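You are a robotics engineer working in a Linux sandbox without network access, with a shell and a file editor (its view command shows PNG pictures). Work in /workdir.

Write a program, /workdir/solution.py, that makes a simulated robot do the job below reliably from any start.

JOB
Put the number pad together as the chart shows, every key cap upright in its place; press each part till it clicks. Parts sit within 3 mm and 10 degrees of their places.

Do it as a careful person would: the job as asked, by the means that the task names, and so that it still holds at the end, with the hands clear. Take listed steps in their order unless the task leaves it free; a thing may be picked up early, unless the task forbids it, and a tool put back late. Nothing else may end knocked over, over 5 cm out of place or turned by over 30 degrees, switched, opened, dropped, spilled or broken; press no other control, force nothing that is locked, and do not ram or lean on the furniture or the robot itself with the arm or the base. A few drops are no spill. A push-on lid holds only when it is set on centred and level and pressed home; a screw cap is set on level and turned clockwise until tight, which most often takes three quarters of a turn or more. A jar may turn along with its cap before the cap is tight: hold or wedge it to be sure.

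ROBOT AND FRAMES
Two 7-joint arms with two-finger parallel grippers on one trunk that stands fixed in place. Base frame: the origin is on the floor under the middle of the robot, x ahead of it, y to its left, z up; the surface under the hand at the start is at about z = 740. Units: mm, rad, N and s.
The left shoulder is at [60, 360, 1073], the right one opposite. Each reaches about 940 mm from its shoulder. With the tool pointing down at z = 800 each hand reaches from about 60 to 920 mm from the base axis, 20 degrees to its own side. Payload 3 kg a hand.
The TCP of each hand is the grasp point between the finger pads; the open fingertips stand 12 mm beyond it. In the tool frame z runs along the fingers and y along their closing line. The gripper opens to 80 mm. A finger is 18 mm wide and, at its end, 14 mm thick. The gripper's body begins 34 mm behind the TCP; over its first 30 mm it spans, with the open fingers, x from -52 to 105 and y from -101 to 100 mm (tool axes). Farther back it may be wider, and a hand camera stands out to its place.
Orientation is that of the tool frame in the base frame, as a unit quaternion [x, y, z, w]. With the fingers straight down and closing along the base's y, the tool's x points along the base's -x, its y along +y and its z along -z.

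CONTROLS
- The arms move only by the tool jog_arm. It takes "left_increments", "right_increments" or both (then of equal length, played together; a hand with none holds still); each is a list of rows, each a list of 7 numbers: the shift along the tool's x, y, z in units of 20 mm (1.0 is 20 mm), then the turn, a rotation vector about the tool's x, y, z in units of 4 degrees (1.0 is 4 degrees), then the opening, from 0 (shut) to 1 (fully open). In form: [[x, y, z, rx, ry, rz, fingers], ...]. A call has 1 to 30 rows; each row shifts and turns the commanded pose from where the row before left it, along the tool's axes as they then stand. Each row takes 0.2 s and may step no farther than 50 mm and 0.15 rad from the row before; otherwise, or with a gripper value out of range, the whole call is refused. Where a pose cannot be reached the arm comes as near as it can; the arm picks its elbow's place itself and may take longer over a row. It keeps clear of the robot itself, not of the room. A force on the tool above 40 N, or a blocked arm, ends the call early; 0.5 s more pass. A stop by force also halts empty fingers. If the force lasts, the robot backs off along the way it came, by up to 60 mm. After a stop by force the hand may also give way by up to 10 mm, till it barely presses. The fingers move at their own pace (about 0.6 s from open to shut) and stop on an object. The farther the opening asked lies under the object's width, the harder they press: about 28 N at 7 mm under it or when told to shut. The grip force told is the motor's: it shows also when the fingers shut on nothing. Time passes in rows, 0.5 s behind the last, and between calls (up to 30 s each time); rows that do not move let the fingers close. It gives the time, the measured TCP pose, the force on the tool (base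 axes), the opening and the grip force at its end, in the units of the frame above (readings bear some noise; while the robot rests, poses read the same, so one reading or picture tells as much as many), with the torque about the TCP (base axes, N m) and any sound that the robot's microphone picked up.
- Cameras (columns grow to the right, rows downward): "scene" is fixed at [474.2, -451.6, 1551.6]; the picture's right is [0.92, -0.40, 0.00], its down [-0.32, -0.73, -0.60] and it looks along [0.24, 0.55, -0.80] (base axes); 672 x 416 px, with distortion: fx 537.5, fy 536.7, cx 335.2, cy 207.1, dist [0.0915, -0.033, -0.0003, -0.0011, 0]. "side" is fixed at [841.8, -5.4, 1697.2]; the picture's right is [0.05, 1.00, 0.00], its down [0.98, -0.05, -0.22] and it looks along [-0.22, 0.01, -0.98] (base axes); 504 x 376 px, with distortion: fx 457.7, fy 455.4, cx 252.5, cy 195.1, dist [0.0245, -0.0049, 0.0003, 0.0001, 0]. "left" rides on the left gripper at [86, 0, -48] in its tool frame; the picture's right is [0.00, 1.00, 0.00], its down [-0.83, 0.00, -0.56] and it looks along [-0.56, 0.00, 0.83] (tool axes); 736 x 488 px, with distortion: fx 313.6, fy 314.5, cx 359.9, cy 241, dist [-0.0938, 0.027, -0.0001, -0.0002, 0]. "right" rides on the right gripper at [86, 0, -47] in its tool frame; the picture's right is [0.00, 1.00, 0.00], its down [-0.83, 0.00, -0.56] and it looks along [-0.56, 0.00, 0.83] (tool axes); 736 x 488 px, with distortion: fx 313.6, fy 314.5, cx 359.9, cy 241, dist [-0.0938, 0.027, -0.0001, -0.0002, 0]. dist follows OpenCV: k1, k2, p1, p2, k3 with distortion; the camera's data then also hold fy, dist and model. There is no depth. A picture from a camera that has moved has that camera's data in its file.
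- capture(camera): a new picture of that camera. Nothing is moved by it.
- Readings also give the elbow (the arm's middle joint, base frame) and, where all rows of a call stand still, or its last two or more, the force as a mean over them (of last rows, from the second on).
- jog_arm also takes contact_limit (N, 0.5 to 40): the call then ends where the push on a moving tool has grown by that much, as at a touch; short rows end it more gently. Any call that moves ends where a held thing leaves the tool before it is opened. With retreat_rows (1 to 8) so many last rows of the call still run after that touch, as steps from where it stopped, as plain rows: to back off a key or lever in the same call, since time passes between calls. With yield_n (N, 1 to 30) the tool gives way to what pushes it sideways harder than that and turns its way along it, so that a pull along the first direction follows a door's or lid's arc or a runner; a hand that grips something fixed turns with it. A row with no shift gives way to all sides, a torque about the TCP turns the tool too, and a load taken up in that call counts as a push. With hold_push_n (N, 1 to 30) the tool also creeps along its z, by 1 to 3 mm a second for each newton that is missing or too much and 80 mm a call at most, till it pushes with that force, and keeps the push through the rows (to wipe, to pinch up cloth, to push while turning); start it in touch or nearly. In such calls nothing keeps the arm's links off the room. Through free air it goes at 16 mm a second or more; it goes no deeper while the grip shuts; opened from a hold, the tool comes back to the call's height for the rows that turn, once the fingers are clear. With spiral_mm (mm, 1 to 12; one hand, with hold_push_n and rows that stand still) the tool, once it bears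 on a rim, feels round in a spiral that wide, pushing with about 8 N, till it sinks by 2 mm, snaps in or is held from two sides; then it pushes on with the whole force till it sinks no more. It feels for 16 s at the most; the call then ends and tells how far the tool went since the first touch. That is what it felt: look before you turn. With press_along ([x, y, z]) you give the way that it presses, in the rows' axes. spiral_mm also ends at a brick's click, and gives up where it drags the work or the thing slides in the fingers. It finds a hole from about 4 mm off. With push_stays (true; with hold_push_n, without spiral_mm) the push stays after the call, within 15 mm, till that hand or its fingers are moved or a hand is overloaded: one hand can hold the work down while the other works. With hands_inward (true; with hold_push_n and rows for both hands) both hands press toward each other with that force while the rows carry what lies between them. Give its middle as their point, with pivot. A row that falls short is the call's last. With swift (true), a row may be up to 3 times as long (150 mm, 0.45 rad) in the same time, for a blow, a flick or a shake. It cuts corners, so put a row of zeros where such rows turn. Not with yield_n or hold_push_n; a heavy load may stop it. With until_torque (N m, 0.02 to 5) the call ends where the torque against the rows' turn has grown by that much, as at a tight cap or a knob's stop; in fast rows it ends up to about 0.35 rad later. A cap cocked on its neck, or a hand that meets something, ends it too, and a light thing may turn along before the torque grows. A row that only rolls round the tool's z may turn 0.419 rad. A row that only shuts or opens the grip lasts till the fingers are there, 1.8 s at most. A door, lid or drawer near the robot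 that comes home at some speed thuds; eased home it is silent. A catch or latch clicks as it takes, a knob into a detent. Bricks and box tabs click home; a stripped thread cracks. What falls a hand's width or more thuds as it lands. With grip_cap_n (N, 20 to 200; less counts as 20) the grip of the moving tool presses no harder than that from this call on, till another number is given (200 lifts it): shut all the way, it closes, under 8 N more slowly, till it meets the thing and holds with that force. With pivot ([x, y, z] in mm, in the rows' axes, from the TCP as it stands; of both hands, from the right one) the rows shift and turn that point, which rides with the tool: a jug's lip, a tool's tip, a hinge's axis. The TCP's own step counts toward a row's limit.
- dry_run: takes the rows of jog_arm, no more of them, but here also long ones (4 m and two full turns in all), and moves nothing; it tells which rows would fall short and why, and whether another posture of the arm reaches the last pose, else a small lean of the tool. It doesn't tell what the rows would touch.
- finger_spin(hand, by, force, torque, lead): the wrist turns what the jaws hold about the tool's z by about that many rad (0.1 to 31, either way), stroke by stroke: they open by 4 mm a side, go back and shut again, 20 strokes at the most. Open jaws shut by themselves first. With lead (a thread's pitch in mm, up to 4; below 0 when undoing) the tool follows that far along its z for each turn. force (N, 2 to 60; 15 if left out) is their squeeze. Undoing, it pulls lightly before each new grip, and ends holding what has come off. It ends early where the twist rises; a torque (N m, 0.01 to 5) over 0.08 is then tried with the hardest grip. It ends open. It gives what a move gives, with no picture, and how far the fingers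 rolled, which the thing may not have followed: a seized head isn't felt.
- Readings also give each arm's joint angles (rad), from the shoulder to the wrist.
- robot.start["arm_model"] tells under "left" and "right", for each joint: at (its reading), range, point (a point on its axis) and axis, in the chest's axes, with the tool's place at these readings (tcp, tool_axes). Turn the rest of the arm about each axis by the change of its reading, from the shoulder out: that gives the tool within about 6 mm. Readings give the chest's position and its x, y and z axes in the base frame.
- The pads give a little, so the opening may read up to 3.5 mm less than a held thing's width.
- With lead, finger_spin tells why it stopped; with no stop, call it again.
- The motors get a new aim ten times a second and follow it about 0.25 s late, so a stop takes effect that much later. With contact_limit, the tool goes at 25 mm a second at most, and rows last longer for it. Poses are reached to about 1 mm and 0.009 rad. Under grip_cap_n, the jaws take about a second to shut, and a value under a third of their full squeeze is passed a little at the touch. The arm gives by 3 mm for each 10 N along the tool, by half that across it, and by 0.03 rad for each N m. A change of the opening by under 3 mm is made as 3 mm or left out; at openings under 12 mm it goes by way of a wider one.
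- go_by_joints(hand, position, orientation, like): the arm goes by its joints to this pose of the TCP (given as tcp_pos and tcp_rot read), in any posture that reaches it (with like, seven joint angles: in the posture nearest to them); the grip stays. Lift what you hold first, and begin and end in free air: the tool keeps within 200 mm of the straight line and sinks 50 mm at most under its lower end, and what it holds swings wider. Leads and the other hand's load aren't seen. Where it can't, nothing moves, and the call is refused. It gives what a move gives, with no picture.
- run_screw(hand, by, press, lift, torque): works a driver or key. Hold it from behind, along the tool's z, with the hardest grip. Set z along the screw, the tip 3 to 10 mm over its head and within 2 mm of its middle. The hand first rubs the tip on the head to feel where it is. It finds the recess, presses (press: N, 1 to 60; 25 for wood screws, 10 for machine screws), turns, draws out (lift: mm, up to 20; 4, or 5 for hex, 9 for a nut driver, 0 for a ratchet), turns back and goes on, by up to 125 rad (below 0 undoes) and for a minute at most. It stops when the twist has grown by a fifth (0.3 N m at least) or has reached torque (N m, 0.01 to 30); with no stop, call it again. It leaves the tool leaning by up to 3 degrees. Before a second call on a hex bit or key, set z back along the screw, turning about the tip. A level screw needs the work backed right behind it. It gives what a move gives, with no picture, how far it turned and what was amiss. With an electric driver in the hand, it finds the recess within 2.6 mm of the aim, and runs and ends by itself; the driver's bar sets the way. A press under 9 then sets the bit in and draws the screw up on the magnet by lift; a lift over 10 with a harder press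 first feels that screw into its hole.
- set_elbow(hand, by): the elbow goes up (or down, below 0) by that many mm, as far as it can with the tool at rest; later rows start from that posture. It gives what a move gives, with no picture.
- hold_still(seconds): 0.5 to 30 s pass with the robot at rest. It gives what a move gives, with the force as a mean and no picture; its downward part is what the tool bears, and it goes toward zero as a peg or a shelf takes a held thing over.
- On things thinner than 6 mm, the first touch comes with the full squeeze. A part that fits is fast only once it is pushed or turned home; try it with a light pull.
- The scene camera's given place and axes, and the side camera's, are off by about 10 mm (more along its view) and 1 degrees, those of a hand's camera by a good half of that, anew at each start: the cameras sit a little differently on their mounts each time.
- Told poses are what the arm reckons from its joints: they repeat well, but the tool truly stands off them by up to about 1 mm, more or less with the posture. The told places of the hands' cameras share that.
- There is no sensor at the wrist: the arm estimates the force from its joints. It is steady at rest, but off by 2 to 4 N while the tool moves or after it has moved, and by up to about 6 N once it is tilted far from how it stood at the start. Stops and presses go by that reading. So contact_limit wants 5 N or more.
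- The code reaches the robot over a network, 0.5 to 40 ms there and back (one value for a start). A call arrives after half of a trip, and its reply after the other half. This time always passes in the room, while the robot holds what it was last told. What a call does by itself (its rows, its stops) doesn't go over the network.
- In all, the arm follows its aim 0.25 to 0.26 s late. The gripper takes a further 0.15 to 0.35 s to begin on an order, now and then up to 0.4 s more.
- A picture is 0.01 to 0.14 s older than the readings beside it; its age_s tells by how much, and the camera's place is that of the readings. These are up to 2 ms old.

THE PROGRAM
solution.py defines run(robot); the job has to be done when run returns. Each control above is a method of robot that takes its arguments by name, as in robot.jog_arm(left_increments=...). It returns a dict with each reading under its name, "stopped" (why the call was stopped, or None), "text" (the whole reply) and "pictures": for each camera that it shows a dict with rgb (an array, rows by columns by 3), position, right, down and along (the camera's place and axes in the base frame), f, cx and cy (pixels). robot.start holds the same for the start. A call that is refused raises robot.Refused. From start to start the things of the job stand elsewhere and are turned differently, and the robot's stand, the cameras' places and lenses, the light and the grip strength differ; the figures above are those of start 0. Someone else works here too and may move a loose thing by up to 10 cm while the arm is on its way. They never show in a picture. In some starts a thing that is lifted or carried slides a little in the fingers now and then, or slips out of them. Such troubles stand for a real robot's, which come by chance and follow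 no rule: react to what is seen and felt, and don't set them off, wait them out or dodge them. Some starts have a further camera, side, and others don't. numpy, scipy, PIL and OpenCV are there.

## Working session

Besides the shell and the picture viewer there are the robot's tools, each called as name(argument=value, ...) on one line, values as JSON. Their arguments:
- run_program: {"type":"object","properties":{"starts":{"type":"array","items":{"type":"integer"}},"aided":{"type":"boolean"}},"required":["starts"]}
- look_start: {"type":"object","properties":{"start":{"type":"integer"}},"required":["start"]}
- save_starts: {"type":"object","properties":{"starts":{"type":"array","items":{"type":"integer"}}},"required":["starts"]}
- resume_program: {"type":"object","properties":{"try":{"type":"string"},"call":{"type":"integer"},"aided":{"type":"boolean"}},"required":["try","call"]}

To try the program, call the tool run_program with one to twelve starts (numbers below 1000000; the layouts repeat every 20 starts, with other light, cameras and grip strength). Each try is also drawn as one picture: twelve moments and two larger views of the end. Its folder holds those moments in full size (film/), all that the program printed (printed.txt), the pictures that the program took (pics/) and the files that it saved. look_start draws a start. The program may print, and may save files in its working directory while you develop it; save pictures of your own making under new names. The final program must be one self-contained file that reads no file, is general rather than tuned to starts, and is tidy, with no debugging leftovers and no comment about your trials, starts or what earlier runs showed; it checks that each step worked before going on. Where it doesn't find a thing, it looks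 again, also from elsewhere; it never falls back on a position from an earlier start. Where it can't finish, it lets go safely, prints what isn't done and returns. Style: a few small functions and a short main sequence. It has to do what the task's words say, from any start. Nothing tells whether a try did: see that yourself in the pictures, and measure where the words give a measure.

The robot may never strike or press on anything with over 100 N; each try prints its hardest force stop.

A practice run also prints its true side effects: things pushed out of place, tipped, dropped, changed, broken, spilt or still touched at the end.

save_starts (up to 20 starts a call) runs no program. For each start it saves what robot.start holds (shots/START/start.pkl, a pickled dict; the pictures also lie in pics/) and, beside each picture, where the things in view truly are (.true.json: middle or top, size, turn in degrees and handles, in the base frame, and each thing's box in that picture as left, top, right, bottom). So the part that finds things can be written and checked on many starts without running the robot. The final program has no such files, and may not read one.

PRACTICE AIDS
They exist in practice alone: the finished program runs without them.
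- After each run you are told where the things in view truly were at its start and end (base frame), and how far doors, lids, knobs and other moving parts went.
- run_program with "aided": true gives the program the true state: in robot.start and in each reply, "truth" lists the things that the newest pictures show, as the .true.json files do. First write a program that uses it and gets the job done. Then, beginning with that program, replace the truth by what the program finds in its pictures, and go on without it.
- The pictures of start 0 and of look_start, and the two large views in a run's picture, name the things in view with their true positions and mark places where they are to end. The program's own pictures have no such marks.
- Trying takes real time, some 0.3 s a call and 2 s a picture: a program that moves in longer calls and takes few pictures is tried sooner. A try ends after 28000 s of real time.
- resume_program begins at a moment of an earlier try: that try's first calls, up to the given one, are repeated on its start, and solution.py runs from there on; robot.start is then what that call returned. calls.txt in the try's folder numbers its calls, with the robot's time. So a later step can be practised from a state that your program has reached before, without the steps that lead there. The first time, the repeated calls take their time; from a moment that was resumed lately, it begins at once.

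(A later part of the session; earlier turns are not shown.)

View /workdir/v/a.png

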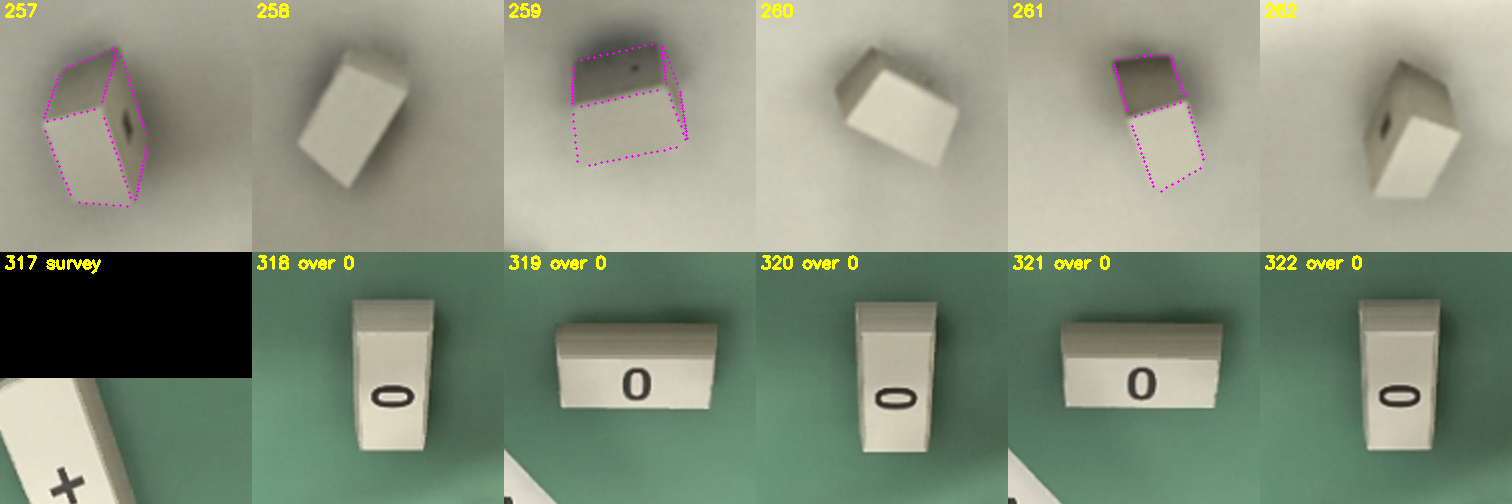

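```bash
cd /workdir; ls; ls src dev; wc -l src/*.py; cat build.sh
```

```text
bak
build.sh
dev
pics
runs
shots
solution.py
src
start0
tools_m.py
v
dev:
ba.py
ba2.py
base0.py
base1.py
cal2_left.pkl
cal2_right.pkl
cal_left.pkl
cal_right.pkl
covers.pkl
drops.py
drops2.py
ed.py
fin.py
lib.py
m0_left.pkl
m0_right.pkl
pv.py
resume.py
sl.sh
t1.py
t10.py
t11.py
t12.py
t13.py
t14.py
t15.py
t16.py
t17.py
t18.py
t19.py
t2.py
t20.py
t21.py
t3.py
t30.py
t31.py
t32.py
t33.py
t4.py
t40.py
t41.py
t42.py
t43.py
t44.py
t45.py
t46.py
t47.py
t5.py
t6.py
t7.py
t8.py
t9.py
tr.sh

src:
a_geometry.py
b_vision.py
b_wstray.py
c_arm.py
d_setup.py
e_bench.py
f_handling.py
g_rescue.py
h_fitting.py
y_dev.py
z_run.py
  309 src/a_geometry.py
  359 src/b_vision.py
  177 src/b_wstray.py
  192 src/c_arm.py
   84 src/d_setup.py
  104 src/e_bench.py
   68 src/f_handling.py
  269 src/g_rescue.py
  220 src/h_fitting.py
   40 src/y_dev.py
   57 src/z_run.py
 1879 total
#!/bin/bash
cd /workdir; cat src/[a-z]_*.py > solution.py; python -c "import ast;ast.parse(open('solution.py').read())"
```

```bash
cd /workdir; cat src/a_geometry.py src/b_vision.py
```

```text
"""Puts a number pad together: cell, cell cover, then the key caps as the chart shows them."""
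from contextlib import contextmanager, suppress
from dataclasses import dataclass
from itertools import product

import cv2
import numpy as np
from scipy import ndimage
from scipy.optimize import least_squares, linear_sum_assignment
from scipy.spatial.transform import Rotation

# Sizes of the pad and its parts in mm. Heights count from the mat. The pad's frame lies under the
# middle of the key field, with x toward the cell bay and y to the left.
PITCH = 19.05
STEM_Z = 23.1                       # where the red of a stem appears to be
STEM_TOP = 24.2
CAP_SEAT_Z = 22.2                   # underside of a cap that is home
CAP_HEIGHT = 10.0
BAY_X = 66.6
MAT_THICK = 10.0
CHART_PITCH = 37.0
LIGHT, DARK, BLUE, GREEN = range(4)

# The key places as (row, column) of their stems, with the rows and columns that the cap spans.
SEATS = {(r, c): (1, 1) for r in range(4) for c in range(3)}
SEATS.update({(0, 3): (1, 1), (1.5, 3): (2, 1), (3.5, 3): (2, 1), (4, 0.5): (1, 2), (4, 2): (1, 1)})

# The hand, in the tool's frame.
TIP = 12.1
FINGER_WIDTH = 18.0
FINGER_THICK = 14.0
CAMERA_AT = np.array([86.0, 0.0, -47.5])
CAMERA_AXES = np.array([[0.0, -0.829, -0.559], [1.0, 0.0, 0.0], [0.0, -0.559, 0.829]])
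DOWN = np.diag([-1.0, 1.0, -1.0])
UP = np.array([0.0, 0.0, 1.0])


# ---------------------------------------------------------------- geometry

def turn(axis, degrees):
    return Rotation.from_euler(axis, degrees, degrees=True).as_matrix()


def frame(position=(0, 0, 0), rotation=np.eye(3)):
    pose = np.eye(4)
    pose[:3, :3], pose[:3, 3] = rotation, position
    return pose


def level(position, yaw=0.0):
    return frame(position, turn("z", yaw))


def shifted(pose, shift):
    return frame(pose[:3, 3] + shift, pose[:3, :3])


def nudged(pose, step):
    """The pose moved by a shift and a rotation vector, both in its own axes."""
    return pose @ frame(step[:3], Rotation.from_rotvec(step[3:]).as_matrix())


def carry(pose, points):
    return np.asarray(points, float) @ pose[:3, :3].T + pose[:3, 3]


def yaw_of(pose):
    return np.degrees(np.arctan2(pose[1, 0], pose[0, 0]))


def apart(a, b):
    """Level distance between two poses."""
    return float(np.linalg.norm(a[:2, 3] - b[:2, 3]))


def stem_point(seat, z=STEM_Z):
    return np.array([(2 - seat[0]) * PITCH, (1.5 - seat[1]) * PITCH, z])


def rectangle(length, width, z):
    return np.array([[1, 1, 0], [-1, 1, 0], [-1, -1, 0], [1, -1, 0]]) * [length / 2, width / 2, 0] + [0, 0, z]


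def inverse(pose):
    return np.linalg.inv(pose)


class Solid:
    """A convex body, spanned by two rings of corners. A part's frame lies under its middle."""

    def __init__(self, first, second, colour):
        n = len(first)
        self.colour = colour
        self.corners = np.vstack([first, second])
        self.size = np.ptp(self.corners, axis=0)
        self.middle = self.corners.mean(axis=0)
        self.round = n > 4
        faces = [[i, (i + 1) % n, n + i] for i in range(n)] + [[0, 1, 2], [n, n + 1, n + 2]]
        a, b, c = (self.corners[k] for k in np.transpose(faces))
        normals = np.cross(b - a, c - a)
        normals *= np.sign(np.sum(normals * (a - self.middle), axis=1))[:, None]
        self.normals = normals / np.linalg.norm(normals, axis=1)[:, None]
        self.offsets = np.sum(self.normals * a, axis=1)
        # Each edge as its two corners and its two faces; the last two faces are those of the rings.
        self.edges = np.array([edge for i in range(n) for edge in (
            (i, (i + 1) % n, i, n), (n + i, n + (i + 1) % n, i, n + 1), (i, n + i, i, (i - 1) % n))])

    def overturned(self, pose):
        return pose @ frame(self.size * UP, turn("x", 180))

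    def edge_points(self, eye, creases):
        """Points along the edges that show from the eye, and the edges' directions there."""
        facing = self.normals @ eye > self.offsets
        points, directions = [], []
        for i, j, one, other in self.edges:
            if facing[one] != facing[other] or (creases and facing[one] and not self.round):
                run = self.corners[j] - self.corners[i]
                length = np.linalg.norm(run)
                count = max(1, min(24, int(length / 1.2)))
                shares = np.linspace(0.1, 0.9, count) if count > 1 else [0.5]
                points += [self.corners[i] + share * run for share in shares]
                directions += [run / length] * count
        return np.array(points), np.array(directions)


class World:
    """Solids at known poses."""

    def __init__(self, things):
        self.things = things
        self.normals = np.vstack([solid.normals @ pose[:3, :3].T for solid, pose in things])
        self.offsets = np.hstack([solid.offsets + solid.normals @ (pose[:3, 3] @ pose[:3, :3]) for solid, pose in things])
        self.firsts = np.cumsum([0] + [len(solid.normals) for solid, _ in things[:-1]])

    def room(self, points):
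        """The least distance from a set of points (or from each of many sets) to the solids; below 0 inside."""
        beyond = np.asarray(points) @ self.normals.T - self.offsets
        return np.maximum.reduceat(beyond, self.firsts, axis=-1).min(axis=(-1, -2))


def block(x, y, length, width, top, bottom=0.0, colour=DARK):
    return Solid(*(rectangle(length, width, z) + [x, y, 0] for z in (bottom, top)), colour)


def pad_blocks():
    """The bare pad: body, bay, switches with their stems, and the brackets round its corners."""
    blocks = [block(-1, 0, 108, 90, 14.3), block(BAY_X, 0, 27, 90, 3)]
    for side in (1, -1):
        blocks += [block(BAY_X + 10.2 * side, 0, 6.5, 90, 8.5), block(BAY_X, 33.2 * side, 21, 15.5, 15)]
        for end in (1, -1):
            blocks += [block(12 + 72.5 * end, 41 * side, 7, 25, 7, colour=LIGHT),
                       block(12 + 63.5 * end, 50 * side, 25, 7, 7, colour=LIGHT)]
    for seat in SEATS:
        blocks += [block(*stem_point(seat)[:2], size, size, top) for size, top in ((14, 19.5), (4, STEM_TOP))]
    return blocks


def cap_solid(span):
    length, width = (18.0 + PITCH * (n - 1) for n in span)
    return Solid(rectangle(length, width, 0), rectangle(length - 3, width - 3, CAP_HEIGHT), LIGHT)


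def cell_solid():
    angles = np.linspace(0, 2 * np.pi, 20, endpoint=False)
    ring = np.c_[7 * np.sin(angles), np.zeros(20), 7 + 7 * np.cos(angles)]
    return Solid(ring - [0, 23.3, 0], ring + [0, 25, 0], BLUE)


CAPS = {span: cap_solid(span) for span in set(SEATS.values())}
CELL = cell_solid()                 # its red end lies toward -y
COVER = block(0, 0, 27, 87.5, 10.5)
PAD_BLOCKS = pad_blocks()
CHART = block(0, 0, 1000, 500, 200, colour=LIGHT)       # lies behind the chart's face
TABLE = block(0, 0, 1000, 1600, -MAT_THICK, -50, LIGHT)


@dataclass(eq=False)
class Place:
    """Where a part belongs; the pose is that of the part when home, in the pad's frame."""
    name: str
    solid: Solid
    pose: np.ndarray
    seat: tuple = None


# The caps go on in an order that leaves the fingers room beside all but the last three.
CAP_ORDER = [(0, 3), (0, 0), (0, 2), (0, 1), (1, 2), (1, 0), (2, 0), (4, 0.5), (4, 2), (3, 0), (3, 2), (3.5, 3),
             (2, 1), (1.5, 3), (1, 1), (2, 2), (3, 1)]
PLACES = [Place("the cell", CELL, level((BAY_X, 0, 3))), Place("the cell cover", COVER, level((BAY_X, 0, 9.75)))]
PLACES += [Place(f"the cap in row {int(seat[0]) + 1}, column {int(seat[1]) + 1}", CAPS[SEATS[seat]],
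                 level(stem_point(seat, CAP_SEAT_Z)), seat) for seat in CAP_ORDER]


# ---------------------------------------------------------------- pictures

class View:
    """A picture with its camera. A hand's camera is placed from the tool and corrected by the mount."""

    def __init__(self, picture, mount=np.zeros(6), tool=None, gap=None):
        self.rgb = np.asarray(picture["rgb"], np.float32)[..., :3]
        self.focal = np.array([picture["f"], picture.get("fy", picture["f"])])
        self.centre = np.array([picture["cx"], picture["cy"]])
        self.dist = np.array(picture.get("dist", [0.0] * 5), float)
        u, _, v = np.linalg.svd(np.transpose([picture["right"], picture["down"], picture["along"]]))
        position = picture["position"] if tool is None else tool[:3, 3] + u @ v @ CAMERA_AXES.T @ CAMERA_AT
        self.told = frame(position, u @ v)
        self.pose = nudged(self.told, mount)
        self.tool = tool
        self.clear = np.ones(self.rgb.shape[:2], np.uint8)
        if tool is not None:
            self.hide_fingers(gap)

    def hide_fingers(self, gap):
        for side in (-1, 1):
            pad = [(x, side * (gap / 2 + y), z) for x in (-10, 10) for y in (-1, 15.5) for z in (-9, 13)]
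            stalk = [(x, side * (gap / 2 + y), z) for x in (-11, 11)
                     for y, z in ((6, -5), (17, -5), (6, -40), (32, -40))]
            for corners in (pad, stalk):
                self.clear[self.mask(carry(self.tool, corners))] = 0

    def project(self, points, pose=None):
        pose = self.pose if pose is None else pose
        local = (np.asarray(points, float) - pose[:3, 3]) @ pose[:3, :3]
        xy = local[..., :2] / np.maximum(local[..., 2:], 1.0)
        k1, k2, p1, p2, _ = self.dist
        r2 = np.minimum(np.sum(xy ** 2, axis=-1, keepdims=True), 4.0)
        skew = 2 * xy[..., :1] * xy[..., 1:] * [p1, p2] + (r2 + 2 * xy ** 2) * [p2, p1]
        return (xy * (1 + k1 * r2 + k2 * r2 ** 2) + skew) * self.focal + self.centre

    def straighten(self, pixels):
        """Pixels as directions (x, y, 1) in the camera's frame."""
        matrix = np.array([[self.focal[0], 0, self.centre[0]], [0, self.focal[1], self.centre[1]], [0, 0, 1]])
        xy = cv2.undistortPointsIter(np.asarray(pixels, float).reshape(-1, 1, 2), matrix, self.dist,
                                     None, None, (cv2.TERM_CRITERIA_COUNT, 20, 0)).reshape(-1, 2)
        return np.c_[xy, np.ones(len(xy))]

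    def on_plane(self, pixels, z):
        rays = self.straighten(pixels) @ self.pose[:3, :3].T
        eye = self.pose[:3, 3]
        return eye + rays * ((z - eye[2]) / np.minimum(rays[:, 2], -1e-3))[:, None]

    def mask(self, points):
        """The part of the picture that a convex body with these corners covers."""
        canvas = np.zeros(self.rgb.shape[:2], np.uint8)
        hull = cv2.convexHull(np.clip(self.project(points) * 16, -1e5, 1e5).astype(np.int32))
        return cv2.fillConvexPoly(canvas, hull, 1, shift=4).astype(bool)

    def shows(self, points):
        return sample(self.clear, self.project(points), cv2.INTER_NEAREST, cv2.BORDER_CONSTANT) > 0


def sample(image, pixels, method=cv2.INTER_LINEAR, border=cv2.BORDER_REPLICATE):
    pixels = np.asarray(pixels, np.float32)
    grid = pixels if pixels.ndim == 3 else pixels[None]
    values = cv2.remap(image, grid[..., 0], grid[..., 1], method, borderMode=border)
    return values if pixels.ndim == 3 else values[0]


def blobs(mask, least):
    """The connected patches of a mask that have at least so many pixels, largest first."""
    _, labels, stats, _ = cv2.connectedComponentsWithStats(mask.astype(np.uint8), connectivity=4)
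    areas = stats[1:, cv2.CC_STAT_AREA]
    return [labels == i + 1 for i in np.argsort(-areas) if areas[i] >= least]


def pixels_of(mask):
    return np.argwhere(mask)[:, ::-1].astype(float)


def edge_offsets(view, image, points, directions, span):
    """For each edge point: its pixel, the edge's normal, and how far along it the picture's edge lies."""
    pixels = view.project(points)
    along = view.project(points + 0.5 * directions) - pixels
    normals = along[:, ::-1] * [1, -1] / (np.linalg.norm(along, axis=1)[:, None] + 1e-9)
    steps = np.arange(-span - 1.75, span + 2, 0.5)
    profile = np.atleast_3d(sample(image, pixels[:, None] + steps[None, :, None] * normals[:, None]))
    slope = np.linalg.norm(profile[:, 3:] - profile[:, :-3], axis=2)
    steps = steps[3:] - 0.75
    peak = 2 + np.argmax((slope * np.exp(-0.5 * (steps / span) ** 2))[:, 2:-2], axis=1)
    rows = np.arange(len(points))
    before, top, after = (slope[rows, peak + k] for k in (-2, 0, 2))
    between = np.clip(0.5 * (after - before) / np.maximum(2 * top - before - after, 1e-3), -1, 1)
    return pixels, normals, steps[peak] + between, top


def fit_edges(view, image, solid, pose, free, spans=(5, 3, 2, 2), creases=False):
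    """Moves a solid along its free axes (indices into a nudge) till its edges lie on the picture's.

    Returns the pose and the share of the visible edge points that the picture confirms."""
    units = np.eye(6)[list(free)] * [1, 1, 1, 0.1, 0.1, 0.1]
    share = 0.0
    for span in spans:
        local, directions = solid.edge_points(carry(inverse(pose), view.pose[:3, 3]), creases)
        seen = view.shows(carry(pose, local))
        if seen.sum() < 12:
            return pose, 0.0
        local, directions = local[seen], directions[seen] @ pose[:3, :3].T
        pixels, normals, offsets, strength = edge_offsets(view, image, carry(pose, local), directions, span)
        slopes = np.transpose([np.sum((view.project(carry(nudged(pose, 0.1 * unit), local)) - pixels)
                                      * normals, axis=1) * 10 for unit in units])
        trust = np.clip(strength / 10 - 0.3, 0, 1)
        misfit = offsets
        for scale in (span, span / 2, max(span / 4, 0.4), max(span / 6, 0.4)):
            weighted = slopes * (trust / (1 + (misfit / scale) ** 2))[:, None]
            step = np.linalg.solve(weighted.T @ slopes + 0.5 * np.eye(len(units)), weighted.T @ offsets)
            misfit = offsets - slopes @ step
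        pose = nudged(pose, step @ units)
        share = float(np.mean((np.abs(misfit) < 0.8) & (trust > 0.2)))
    return pose, share


# ---------------------------------------------------------------- finding the mat and the pad

def green_mask(view):
    smooth = cv2.GaussianBlur(view.rgb, (0, 0), 1.0)
    green = (smooth[..., 1] - np.maximum(smooth[..., 0], smooth[..., 2])) / (smooth[..., 1] + 10)
    sure = green > 0.1
    return green > 0.5 * np.median(green[sure]) if sure.sum() > 500 else np.zeros_like(sure)


def shows_mat(view, points):
    """For each point, whether the picture shows bare mat there."""
    return sample(green_mask(view).astype(np.uint8), view.project(points), cv2.INTER_NEAREST, cv2.BORDER_CONSTANT) > 0


def off_mat(view, green):
    """How far each pixel's colour is from the mat's, whatever the shade."""
    colour = np.median(view.rgb[green], axis=0) if green.any() else np.ones(3, np.float32)
    colour /= np.linalg.norm(colour)
    return np.linalg.norm(view.rgb - (view.rgb @ colour)[..., None] * colour, axis=2)


def shades_of(view, green):
    """The logarithm of each pixel's colour over the mat's, which takes out the light's strength and cast."""
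    smooth = cv2.GaussianBlur(view.rgb, (0, 0), 0.7) + 4
    return np.log(smooth / (np.median(smooth[green], axis=0) if green.any() else 90))


def islands(green, least):
< truncated lines 340-365 >
...reen - blue < 0.22 * red) & (view.clear > 0)
    labels, _ = ndimage.label(found)
    spots = []
    for number, box in enumerate(ndimage.find_objects(labels), 1):
        box = tuple(slice(max(0, side.start - 2), side.stop + 2) for side in box)
        patch = labels[box] == number
        if 6 <= patch.sum() <= 700:
            weight = redness[box] * ndimage.binary_dilation(patch)
            row, column = ndimage.center_of_mass(np.maximum(weight - 0.55 * weight.max(), 0))
            spots.append((column + box[1].start, row + box[0].start))
    return np.reshape(spots, (-1, 2))


def match_stems(view, z):
    """Finds the bare pad's pattern of stems anywhere in a picture: (points on the pad, pixels) or None."""
    spots = red_spots(view)
    if len(spots) < 12:
        return None
    stems = np.array([stem_point(seat) for seat in SEATS])
    pattern = stems[:, :2] @ [1, 1j]
    seen = view.on_plane(spots, z)[:, :2] @ [1, 1j]
    anchor = stem_point((1, 1))[:2] @ [1, 1j]
    best = np.zeros(len(stems), bool), None
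    for a, b in product(seen, seen):
        if 0.8 < abs(a - b) / (2 * PITCH) < 1.25:
            placed = a + (pattern - anchor) * (a - b) / (2 * PITCH)
            misses = np.abs(placed[:, None] - seen)
            if (misses.min(axis=1) < 3.5).sum() > best[0].sum():
                best = misses.min(axis=1) < 3.5, misses.argmin(axis=1)
    hit, nearest = best
    return (stems[hit], spots[nearest[hit]]) if hit.sum() >= 15 else None


def fit_mount(sightings, pad, mat_z=None):
    """The camera's mount and the pad's pose that best explain views of the stems.

    A told pose is a little off for a whole view, so the pattern's shape counts more than its place."""
    def unpack(values):
        return values[:6], level([*values[6:8], values[8] if mat_z is None else mat_z], values[9])

    def misfit(values):
        mount, pose = unpack(values)
        errors = [view.project(carry(pose, points), nudged(view.told, mount)) - pixels
                  for view, points, pixels in sightings]
        errors = np.vstack([error - 0.9 * error.mean(axis=0) for error in errors])
        return np.concatenate([errors.ravel() / 0.3, mount / [10, 10, 10, 0.02, 0.02, 0.02]])

    result = least_squares(misfit, [*np.zeros(6), *pad[:3, 3], yaw_of(pad)], loss="soft_l1",
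                           x_scale=[1, 1, 1, 0.01, 0.01, 0.01, 1, 1, 1, 1])
    return (*unpack(result.x), 0.3 * float(np.sqrt(np.mean(result.fun ** 2))))


def rough_pad(view, points, pixels, z):
    seen = view.on_plane(pixels, z)[:, :2] @ [1, 1j]
    rotation, origin = np.polyfit(points[:, :2] @ [1, 1j], seen, 1)
    return level([origin.real, origin.imag, z - STEM_Z], np.degrees(np.angle(rotation)))


# ---------------------------------------------------------------- reading the chart and the caps

INK_SCALE = 4.0         # pixels per mm of a cap's print
KEY_MARGIN = 0.04       # between a key of the chart and the edge of its square, in squares
CHART_CELL = 60         # pixels per key of the straightened chart


def key_field_corners(view):
    """The corners of the chart's key field as camera directions, from its top left, clockwise."""
    red, green, blue = np.moveaxis(cv2.GaussianBlur(view.rgb, (0, 0), 0.7), 2, 0)
    for orange in blobs((red > 90) & (blue < 0.5 * red) & (green > 0.4 * red) & (green < 0.8 * red), 300)[:4]:
        light = (red > 0.72 * np.median(red[orange])).astype(np.uint8)
        light = cv2.morphologyEx(light, cv2.MORPH_CLOSE, np.ones((5, 5), np.uint8))
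        for field in blobs(light, 5 * orange.sum()):
            field = ndimage.binary_fill_holes(field)
            if field[orange].mean() < 0.9 or not 7 < field.sum() / orange.sum() < 17:
                continue
            outline = view.straighten(pixels_of(field & ~ndimage.binary_erosion(field)))
            corners = quadrilateral(outline[:, :2])
            if corners is not None and view.clear[field].all():
                rays = np.c_[corners, np.ones(4)]
                rays = rays if np.linalg.det(rays[:3]) > 0 else rays[::-1]
                heights = rays @ view.pose[2, :3] / np.linalg.norm(rays, axis=1)
                return np.roll(rays, -np.argmax(heights + np.roll(heights, -1)), axis=0)
    return None


def quadrilateral(outline):
    """The four corners of an outline with four straight sides, or None."""
    hull = cv2.convexHull(outline.astype(np.float32))
    rough = cv2.approxPolyDP(hull, 0.03 * cv2.arcLength(hull, True), True)[:, 0]
    if len(rough) != 4:
        return None
    lines = []
    for a, b in zip(rough, np.roll(rough, -1, axis=0)):
        local = (outline - a) @ [1, 1j] / ((b - a) @ [1, 1j])
        side = outline[(np.abs(local.real - 0.5) < 0.42) & (np.abs(local.imag) < 0.04)]
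        if len(side) < 20:
            return None
        dx, dy, x, y = cv2.fitLine(side.astype(np.float32), cv2.DIST_L1, 0, 1e-4, 1e-4).ravel()
        lines.append(np.cross([x, y, 1], [x + dx, y + dy, 1]))
    crossings = np.cross(lines, np.roll(lines, 1, axis=0))
    return crossings[:, :2] / crossings[:, 2:]


def ink_of(red):
    """The darkness of the print on a key's face, from 0 to 1."""
    paper = cv2.GaussianBlur(cv2.morphologyEx(red, cv2.MORPH_CLOSE, np.ones((19, 19), np.uint8)), (0, 0), 3)
    return np.clip((1 - red / np.maximum(paper, 1) - 0.1) / 0.7, 0, 1)


def read_chart(view):
    """The print that the chart shows for each seat and the pose of the chart's face; None if not in view."""
    corners = key_field_corners(view)
    if corners is None:
        return None
    square = np.float32([2, 2.5] + np.array([[-1, -1], [1, -1], [1, 1], [-1, 1]]) * (np.array([2, 2.5]) - KEY_MARGIN))
    mapping = cv2.getPerspectiveTransform(square, corners[:, :2].astype(np.float32))
    prints = {}
    for (row, column), (rows, columns) in SEATS.items():
        u, v = np.meshgrid(*(middle + 0.5 + np.arange(-half, half + 1) / CHART_CELL for middle, half in (
            (column, int((columns / 2 - 0.09) * CHART_CELL)), (row, int((rows / 2 - 0.09) * CHART_CELL)))))
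        rays = np.dstack([u, v, np.ones_like(u)]) @ mapping.T
        pixels = view.project(carry(view.pose, 100 * rays / rays[..., 2:]))
        prints[row, column] = ink_of(sample(view.rgb[..., 0], pixels, cv2.INTER_CUBIC))
    if any(ink.max() < 0.3 for ink in prints.values()):
        return None
    _, rotation, position = cv2.solvePnP(np.c_[square - (2, 2.5), np.zeros(4)] * CHART_PITCH, corners[:, :2].copy(),
                                         np.eye(3), None, flags=cv2.SOLVEPNP_IPPE)
    return prints, view.pose @ frame(position.ravel(), cv2.Rodrigues(rotation)[0])


def cap_print(view, solid, pose):
    """The print on a cap's top, with the cap's +x upward."""
    half = ((solid.size[:2] / 2 - 2.3) * INK_SCALE).astype(int)
    x, y = np.meshgrid(*(np.arange(h, -h - 1, -1) / INK_SCALE for h in half), indexing="ij")
    pixels = view.project(carry(pose, np.dstack([x, y, np.full_like(x, CAP_HEIGHT)])))
    return ink_of(sample(view.rgb[..., 0], pixels, cv2.INTER_CUBIC))


def likeness(ink, model):
    """How well a cap's print agrees with one of the chart's, over small changes of size and place."""
    ink = cv2.GaussianBlur(ink, (0, 0), 0.8)
    size = np.add(ink.shape[::-1], 6)
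    shifts = np.arange(-3, 4) ** 2
    best = 0.0
    for scale in (0.95, 1.0, 1.05, 1.1, 1.15):
        offset = (size - 1) / 2 - scale * np.subtract(model.shape[::-1], 1) / 2
        sized = cv2.warpAffine(model, np.c_[scale * np.eye(2), offset], tuple(size))
        scores = cv2.matchTemplate(cv2.GaussianBlur(sized, (0, 0), 0.8), ink, cv2.TM_CCORR_NORMED)
        best = max(best, float((scores - 0.004 * (shifts + shifts[:, None])).max()))
    return best


def readings_of(ink, pose, pad, prints):
    """For each seat that the cap would fit: how badly its print fits, and its pose with the print upright.

    Where a print looks alike both ways up, the way that needs less turning is taken."""
    readings = {}
    for quarters in range(4):
        turned, upright = np.rot90(ink, -quarters).copy(), pose @ level((0, 0, 0), 90 * quarters)
        span = tuple(1 + int(side > 20 * INK_SCALE) for side in turned.shape)
        for seat in (seat for seat in SEATS if SEATS[seat] == span):
            misfit = 1 - likeness(turned, prints[seat]) + 0.03 * (1 - upright[:3, 0] @ pad[:3, 0])
            if seat not in readings or misfit < readings[seat][0]:
                readings[seat] = misfit, upright
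    return readings


# ---------------------------------------------------------------- finding loose parts

@dataclass(eq=False)
class Sighting:
    solid: Solid
    pose: np.ndarray
    sharpness: float
    readings: dict = None

    @property
    def middle(self):
        return carry(self.pose, self.solid.middle)


def outline_of(view, solid, pose):
    return cv2.convexHull(view.project(carry(pose, solid.corners)).astype(np.float32))


def lay_over(view, solid, patch, poses):
    """Shifts each pose level so that its outline is centred on the patch; the best and its overlap."""
    hull = cv2.convexHull(pixels_of(patch).astype(np.float32))
    middle = pixels_of(patch).mean(axis=0)
    best = None, 0.0
    for pose in poses:
        z = carry(pose, solid.middle)[2]
        aim = view.on_plane([middle], z)[0]
        pose = shifted(pose, aim - carry(pose, solid.middle))
        moments = cv2.moments(outline_of(view, solid, pose))
        if moments["m00"] < 1:
            continue
        pose = shifted(pose, aim - view.on_plane([[moments["m10"] / moments["m00"],
                                                   moments["m01"] / moments["m00"]]], z)[0])
        outline = outline_of(view, solid, pose)
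        both = cv2.intersectConvexConvex(hull, outline)[0]
        overlap = both / (cv2.contourArea(hull) + cv2.contourArea(outline) - both)
        if overlap > best[1]:
            best = pose, overlap
    return best


def point_red_end(view, pose):
    """The cell's pose, turned round if its red end lies toward +y."""
    ends = sample(view.rgb, view.project(carry(pose, [[0, -19, 9], [0, 19, 9]])))
    redness = ends[:, 0] - ends[:, 2]
    return pose if redness[0] > redness[1] else pose @ level((0, 0, 0), 180)


def plainness(view, pose):
    """Above 0 if the cover shows its plain top in this pose, below 0 if it shows the walls of its open side."""
    x, y = np.meshgrid(np.arange(-11, 11.1, 0.5), np.linspace(-36, 36, 60))
    points = carry(pose, np.dstack([x, y, np.full_like(x, COVER.size[2])]))
    shades = np.log(sample(view.rgb.mean(axis=2) + 4, view.project(points)))
    steps = (shades[:, 4:] - shades[:, :-4]).reshape(5, 12, -1).mean(axis=1)
    return max(0.18 - float(np.median(np.abs(steps).max(axis=1))), -0.18)


def cover_way_up(views, pose):
    """The cover's pose, overturned if its open side is where the top should be."""
    def votes(pose):
        eyes = [carry(inverse(pose), view.pose[:3, 3]) for view in views]
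        return sum(plainness(view, pose) for view, eye in zip(views, eyes) if eye[2] > 0.4 * np.linalg.norm(eye))

    return max((pose, COVER.overturned(pose)), key=votes)


def stands_upright(view, solid, pose, share):
    """Whether a part whose edges fit this pose by such a share is the right way up."""
    if solid is COVER:
        return plainness(view, pose) > 0
    return solid is CELL or share >= fit_on_mat(view, solid, solid.overturned(pose))[1]


def fit_on_mat(view, solid, pose, spans=(7, 4, 2, 2)):
    image = view.rgb if solid in (CELL, COVER) else off_mat(view, green_mask(view))
    return fit_edges(view, image, solid, pose, (0, 1, 5), spans)


def find_parts(view, pad, prints):
    """The parts that stand upright and in full view on the mat."""
    whole = cv2.erode(view.clear, np.ones((7, 7), np.uint8), borderValue=0)
    found = []
    for patch in islands(green_mask(view), 150):
        if patch.sum() > 40000 or not whole[patch].all():
            continue
        fits = [(*lay_over(view, solid, patch, [level(pad[:3, 3], yaw) for yaw in range(0, 180, 10)]), solid)
                for solid in (CAPS[1, 1], CAPS[2, 1], CELL, COVER)]
        pose, overlap, solid = max(fits, key=lambda fit: fit[1])
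        pose, share = fit_on_mat(view, solid, pose) if overlap > 0.7 else (pose, 0)
        if share > 0.6 and stands_upright(view, solid, pose, share):
            ray = view.pose[:3, 3] - pose[:3, 3]
            sighting = Sighting(solid, pose, view.focal[0] * ray[2] / (ray @ ray))
            if solid is CELL:
                sighting.pose = point_red_end(view, pose)
            elif solid is not COVER:
                sighting.readings = readings_of(cap_print(view, solid, pose), pose, pad, prints)
            found.append(sighting)
    return found


def track_pad(view, pad, near, seats, hiding):
    """The pad's pose, set right by the bare stems in plain view; those near the given point count most."""
    spots = red_spots(view)
    shifts, weights = [], []
    for seat in seats if len(spots) else []:
        stem = carry(pad, stem_point(seat))
        foot = stem - 2 * UP
        sight = foot + np.linspace(0, 0.6, 60)[:, None] * (view.pose[:3, 3] - foot)
        misses = view.on_plane(spots, stem[2]) - stem
        miss = misses[np.argmin(np.linalg.norm(misses, axis=1))]
        if np.linalg.norm(miss) < 5 and view.shows([stem])[0] and hiding.room(sight) > 1:
            shifts.append(miss)
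            weights.append(1 / (1 + (np.linalg.norm(stem[:2] - near[:2]) / 20) ** 2))
            say("   stem", NAMES[seat], miss[:2], round(weights[-1], 2)) if weights[-1] > 0.4 else None  # dev
    return shifted(pad, np.average(shifts, axis=0, weights=weights)) if shifts else pad


def warmth_at(view, points):
    """How much redder than blue the picture is at the points."""
    shades = sample(shades_of(view, green_mask(view)), view.project(points))
    return shades[:, 0] - shades[:, 2]


def lies_in_place(view, place, home, prints):
    """Whether the picture shows the place's own part there, the right way round."""
    if place.solid is CELL:
        warmth = warmth_at(view, carry(home, [[0, y, 16] for y in (-19, -15, -4, 4, 12, 19)]))
        say("warmth", warmth)  # dev
        return warmth[:2].min() > 0.5 and np.median(warmth[2:]) < 0.1
    if place.solid is COVER:
        seen, share = fit_edges(view, view.rgb, COVER, home, (0, 1, 5), (5, 3, 2), creases=True)
        red_end = warmth_at(view, carry(home, [[x, -17, 6] for x in (-5, 0, 5)]))
        say("cover", brief(inverse(home) @ seen), share, red_end, plainness(view, seen))  # dev
        return share > 0.4 and apart(seen, home) < 2.5 and red_end.max() < 0.5 and plainness(view, seen) > 0
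    straight, *askew = (max(likeness(cap_print(view, place.solid, home @ level((dx, dy, 0), yaw)), prints[place.seat])
                            for dx, dy in product((0, -1.3, 1.3), repeat=2)) for yaw in (0, -15, 15))
    say("print", np.array([straight, *askew]))  # dev
    return straight > max(0.8, max(askew) - 0.03)
```

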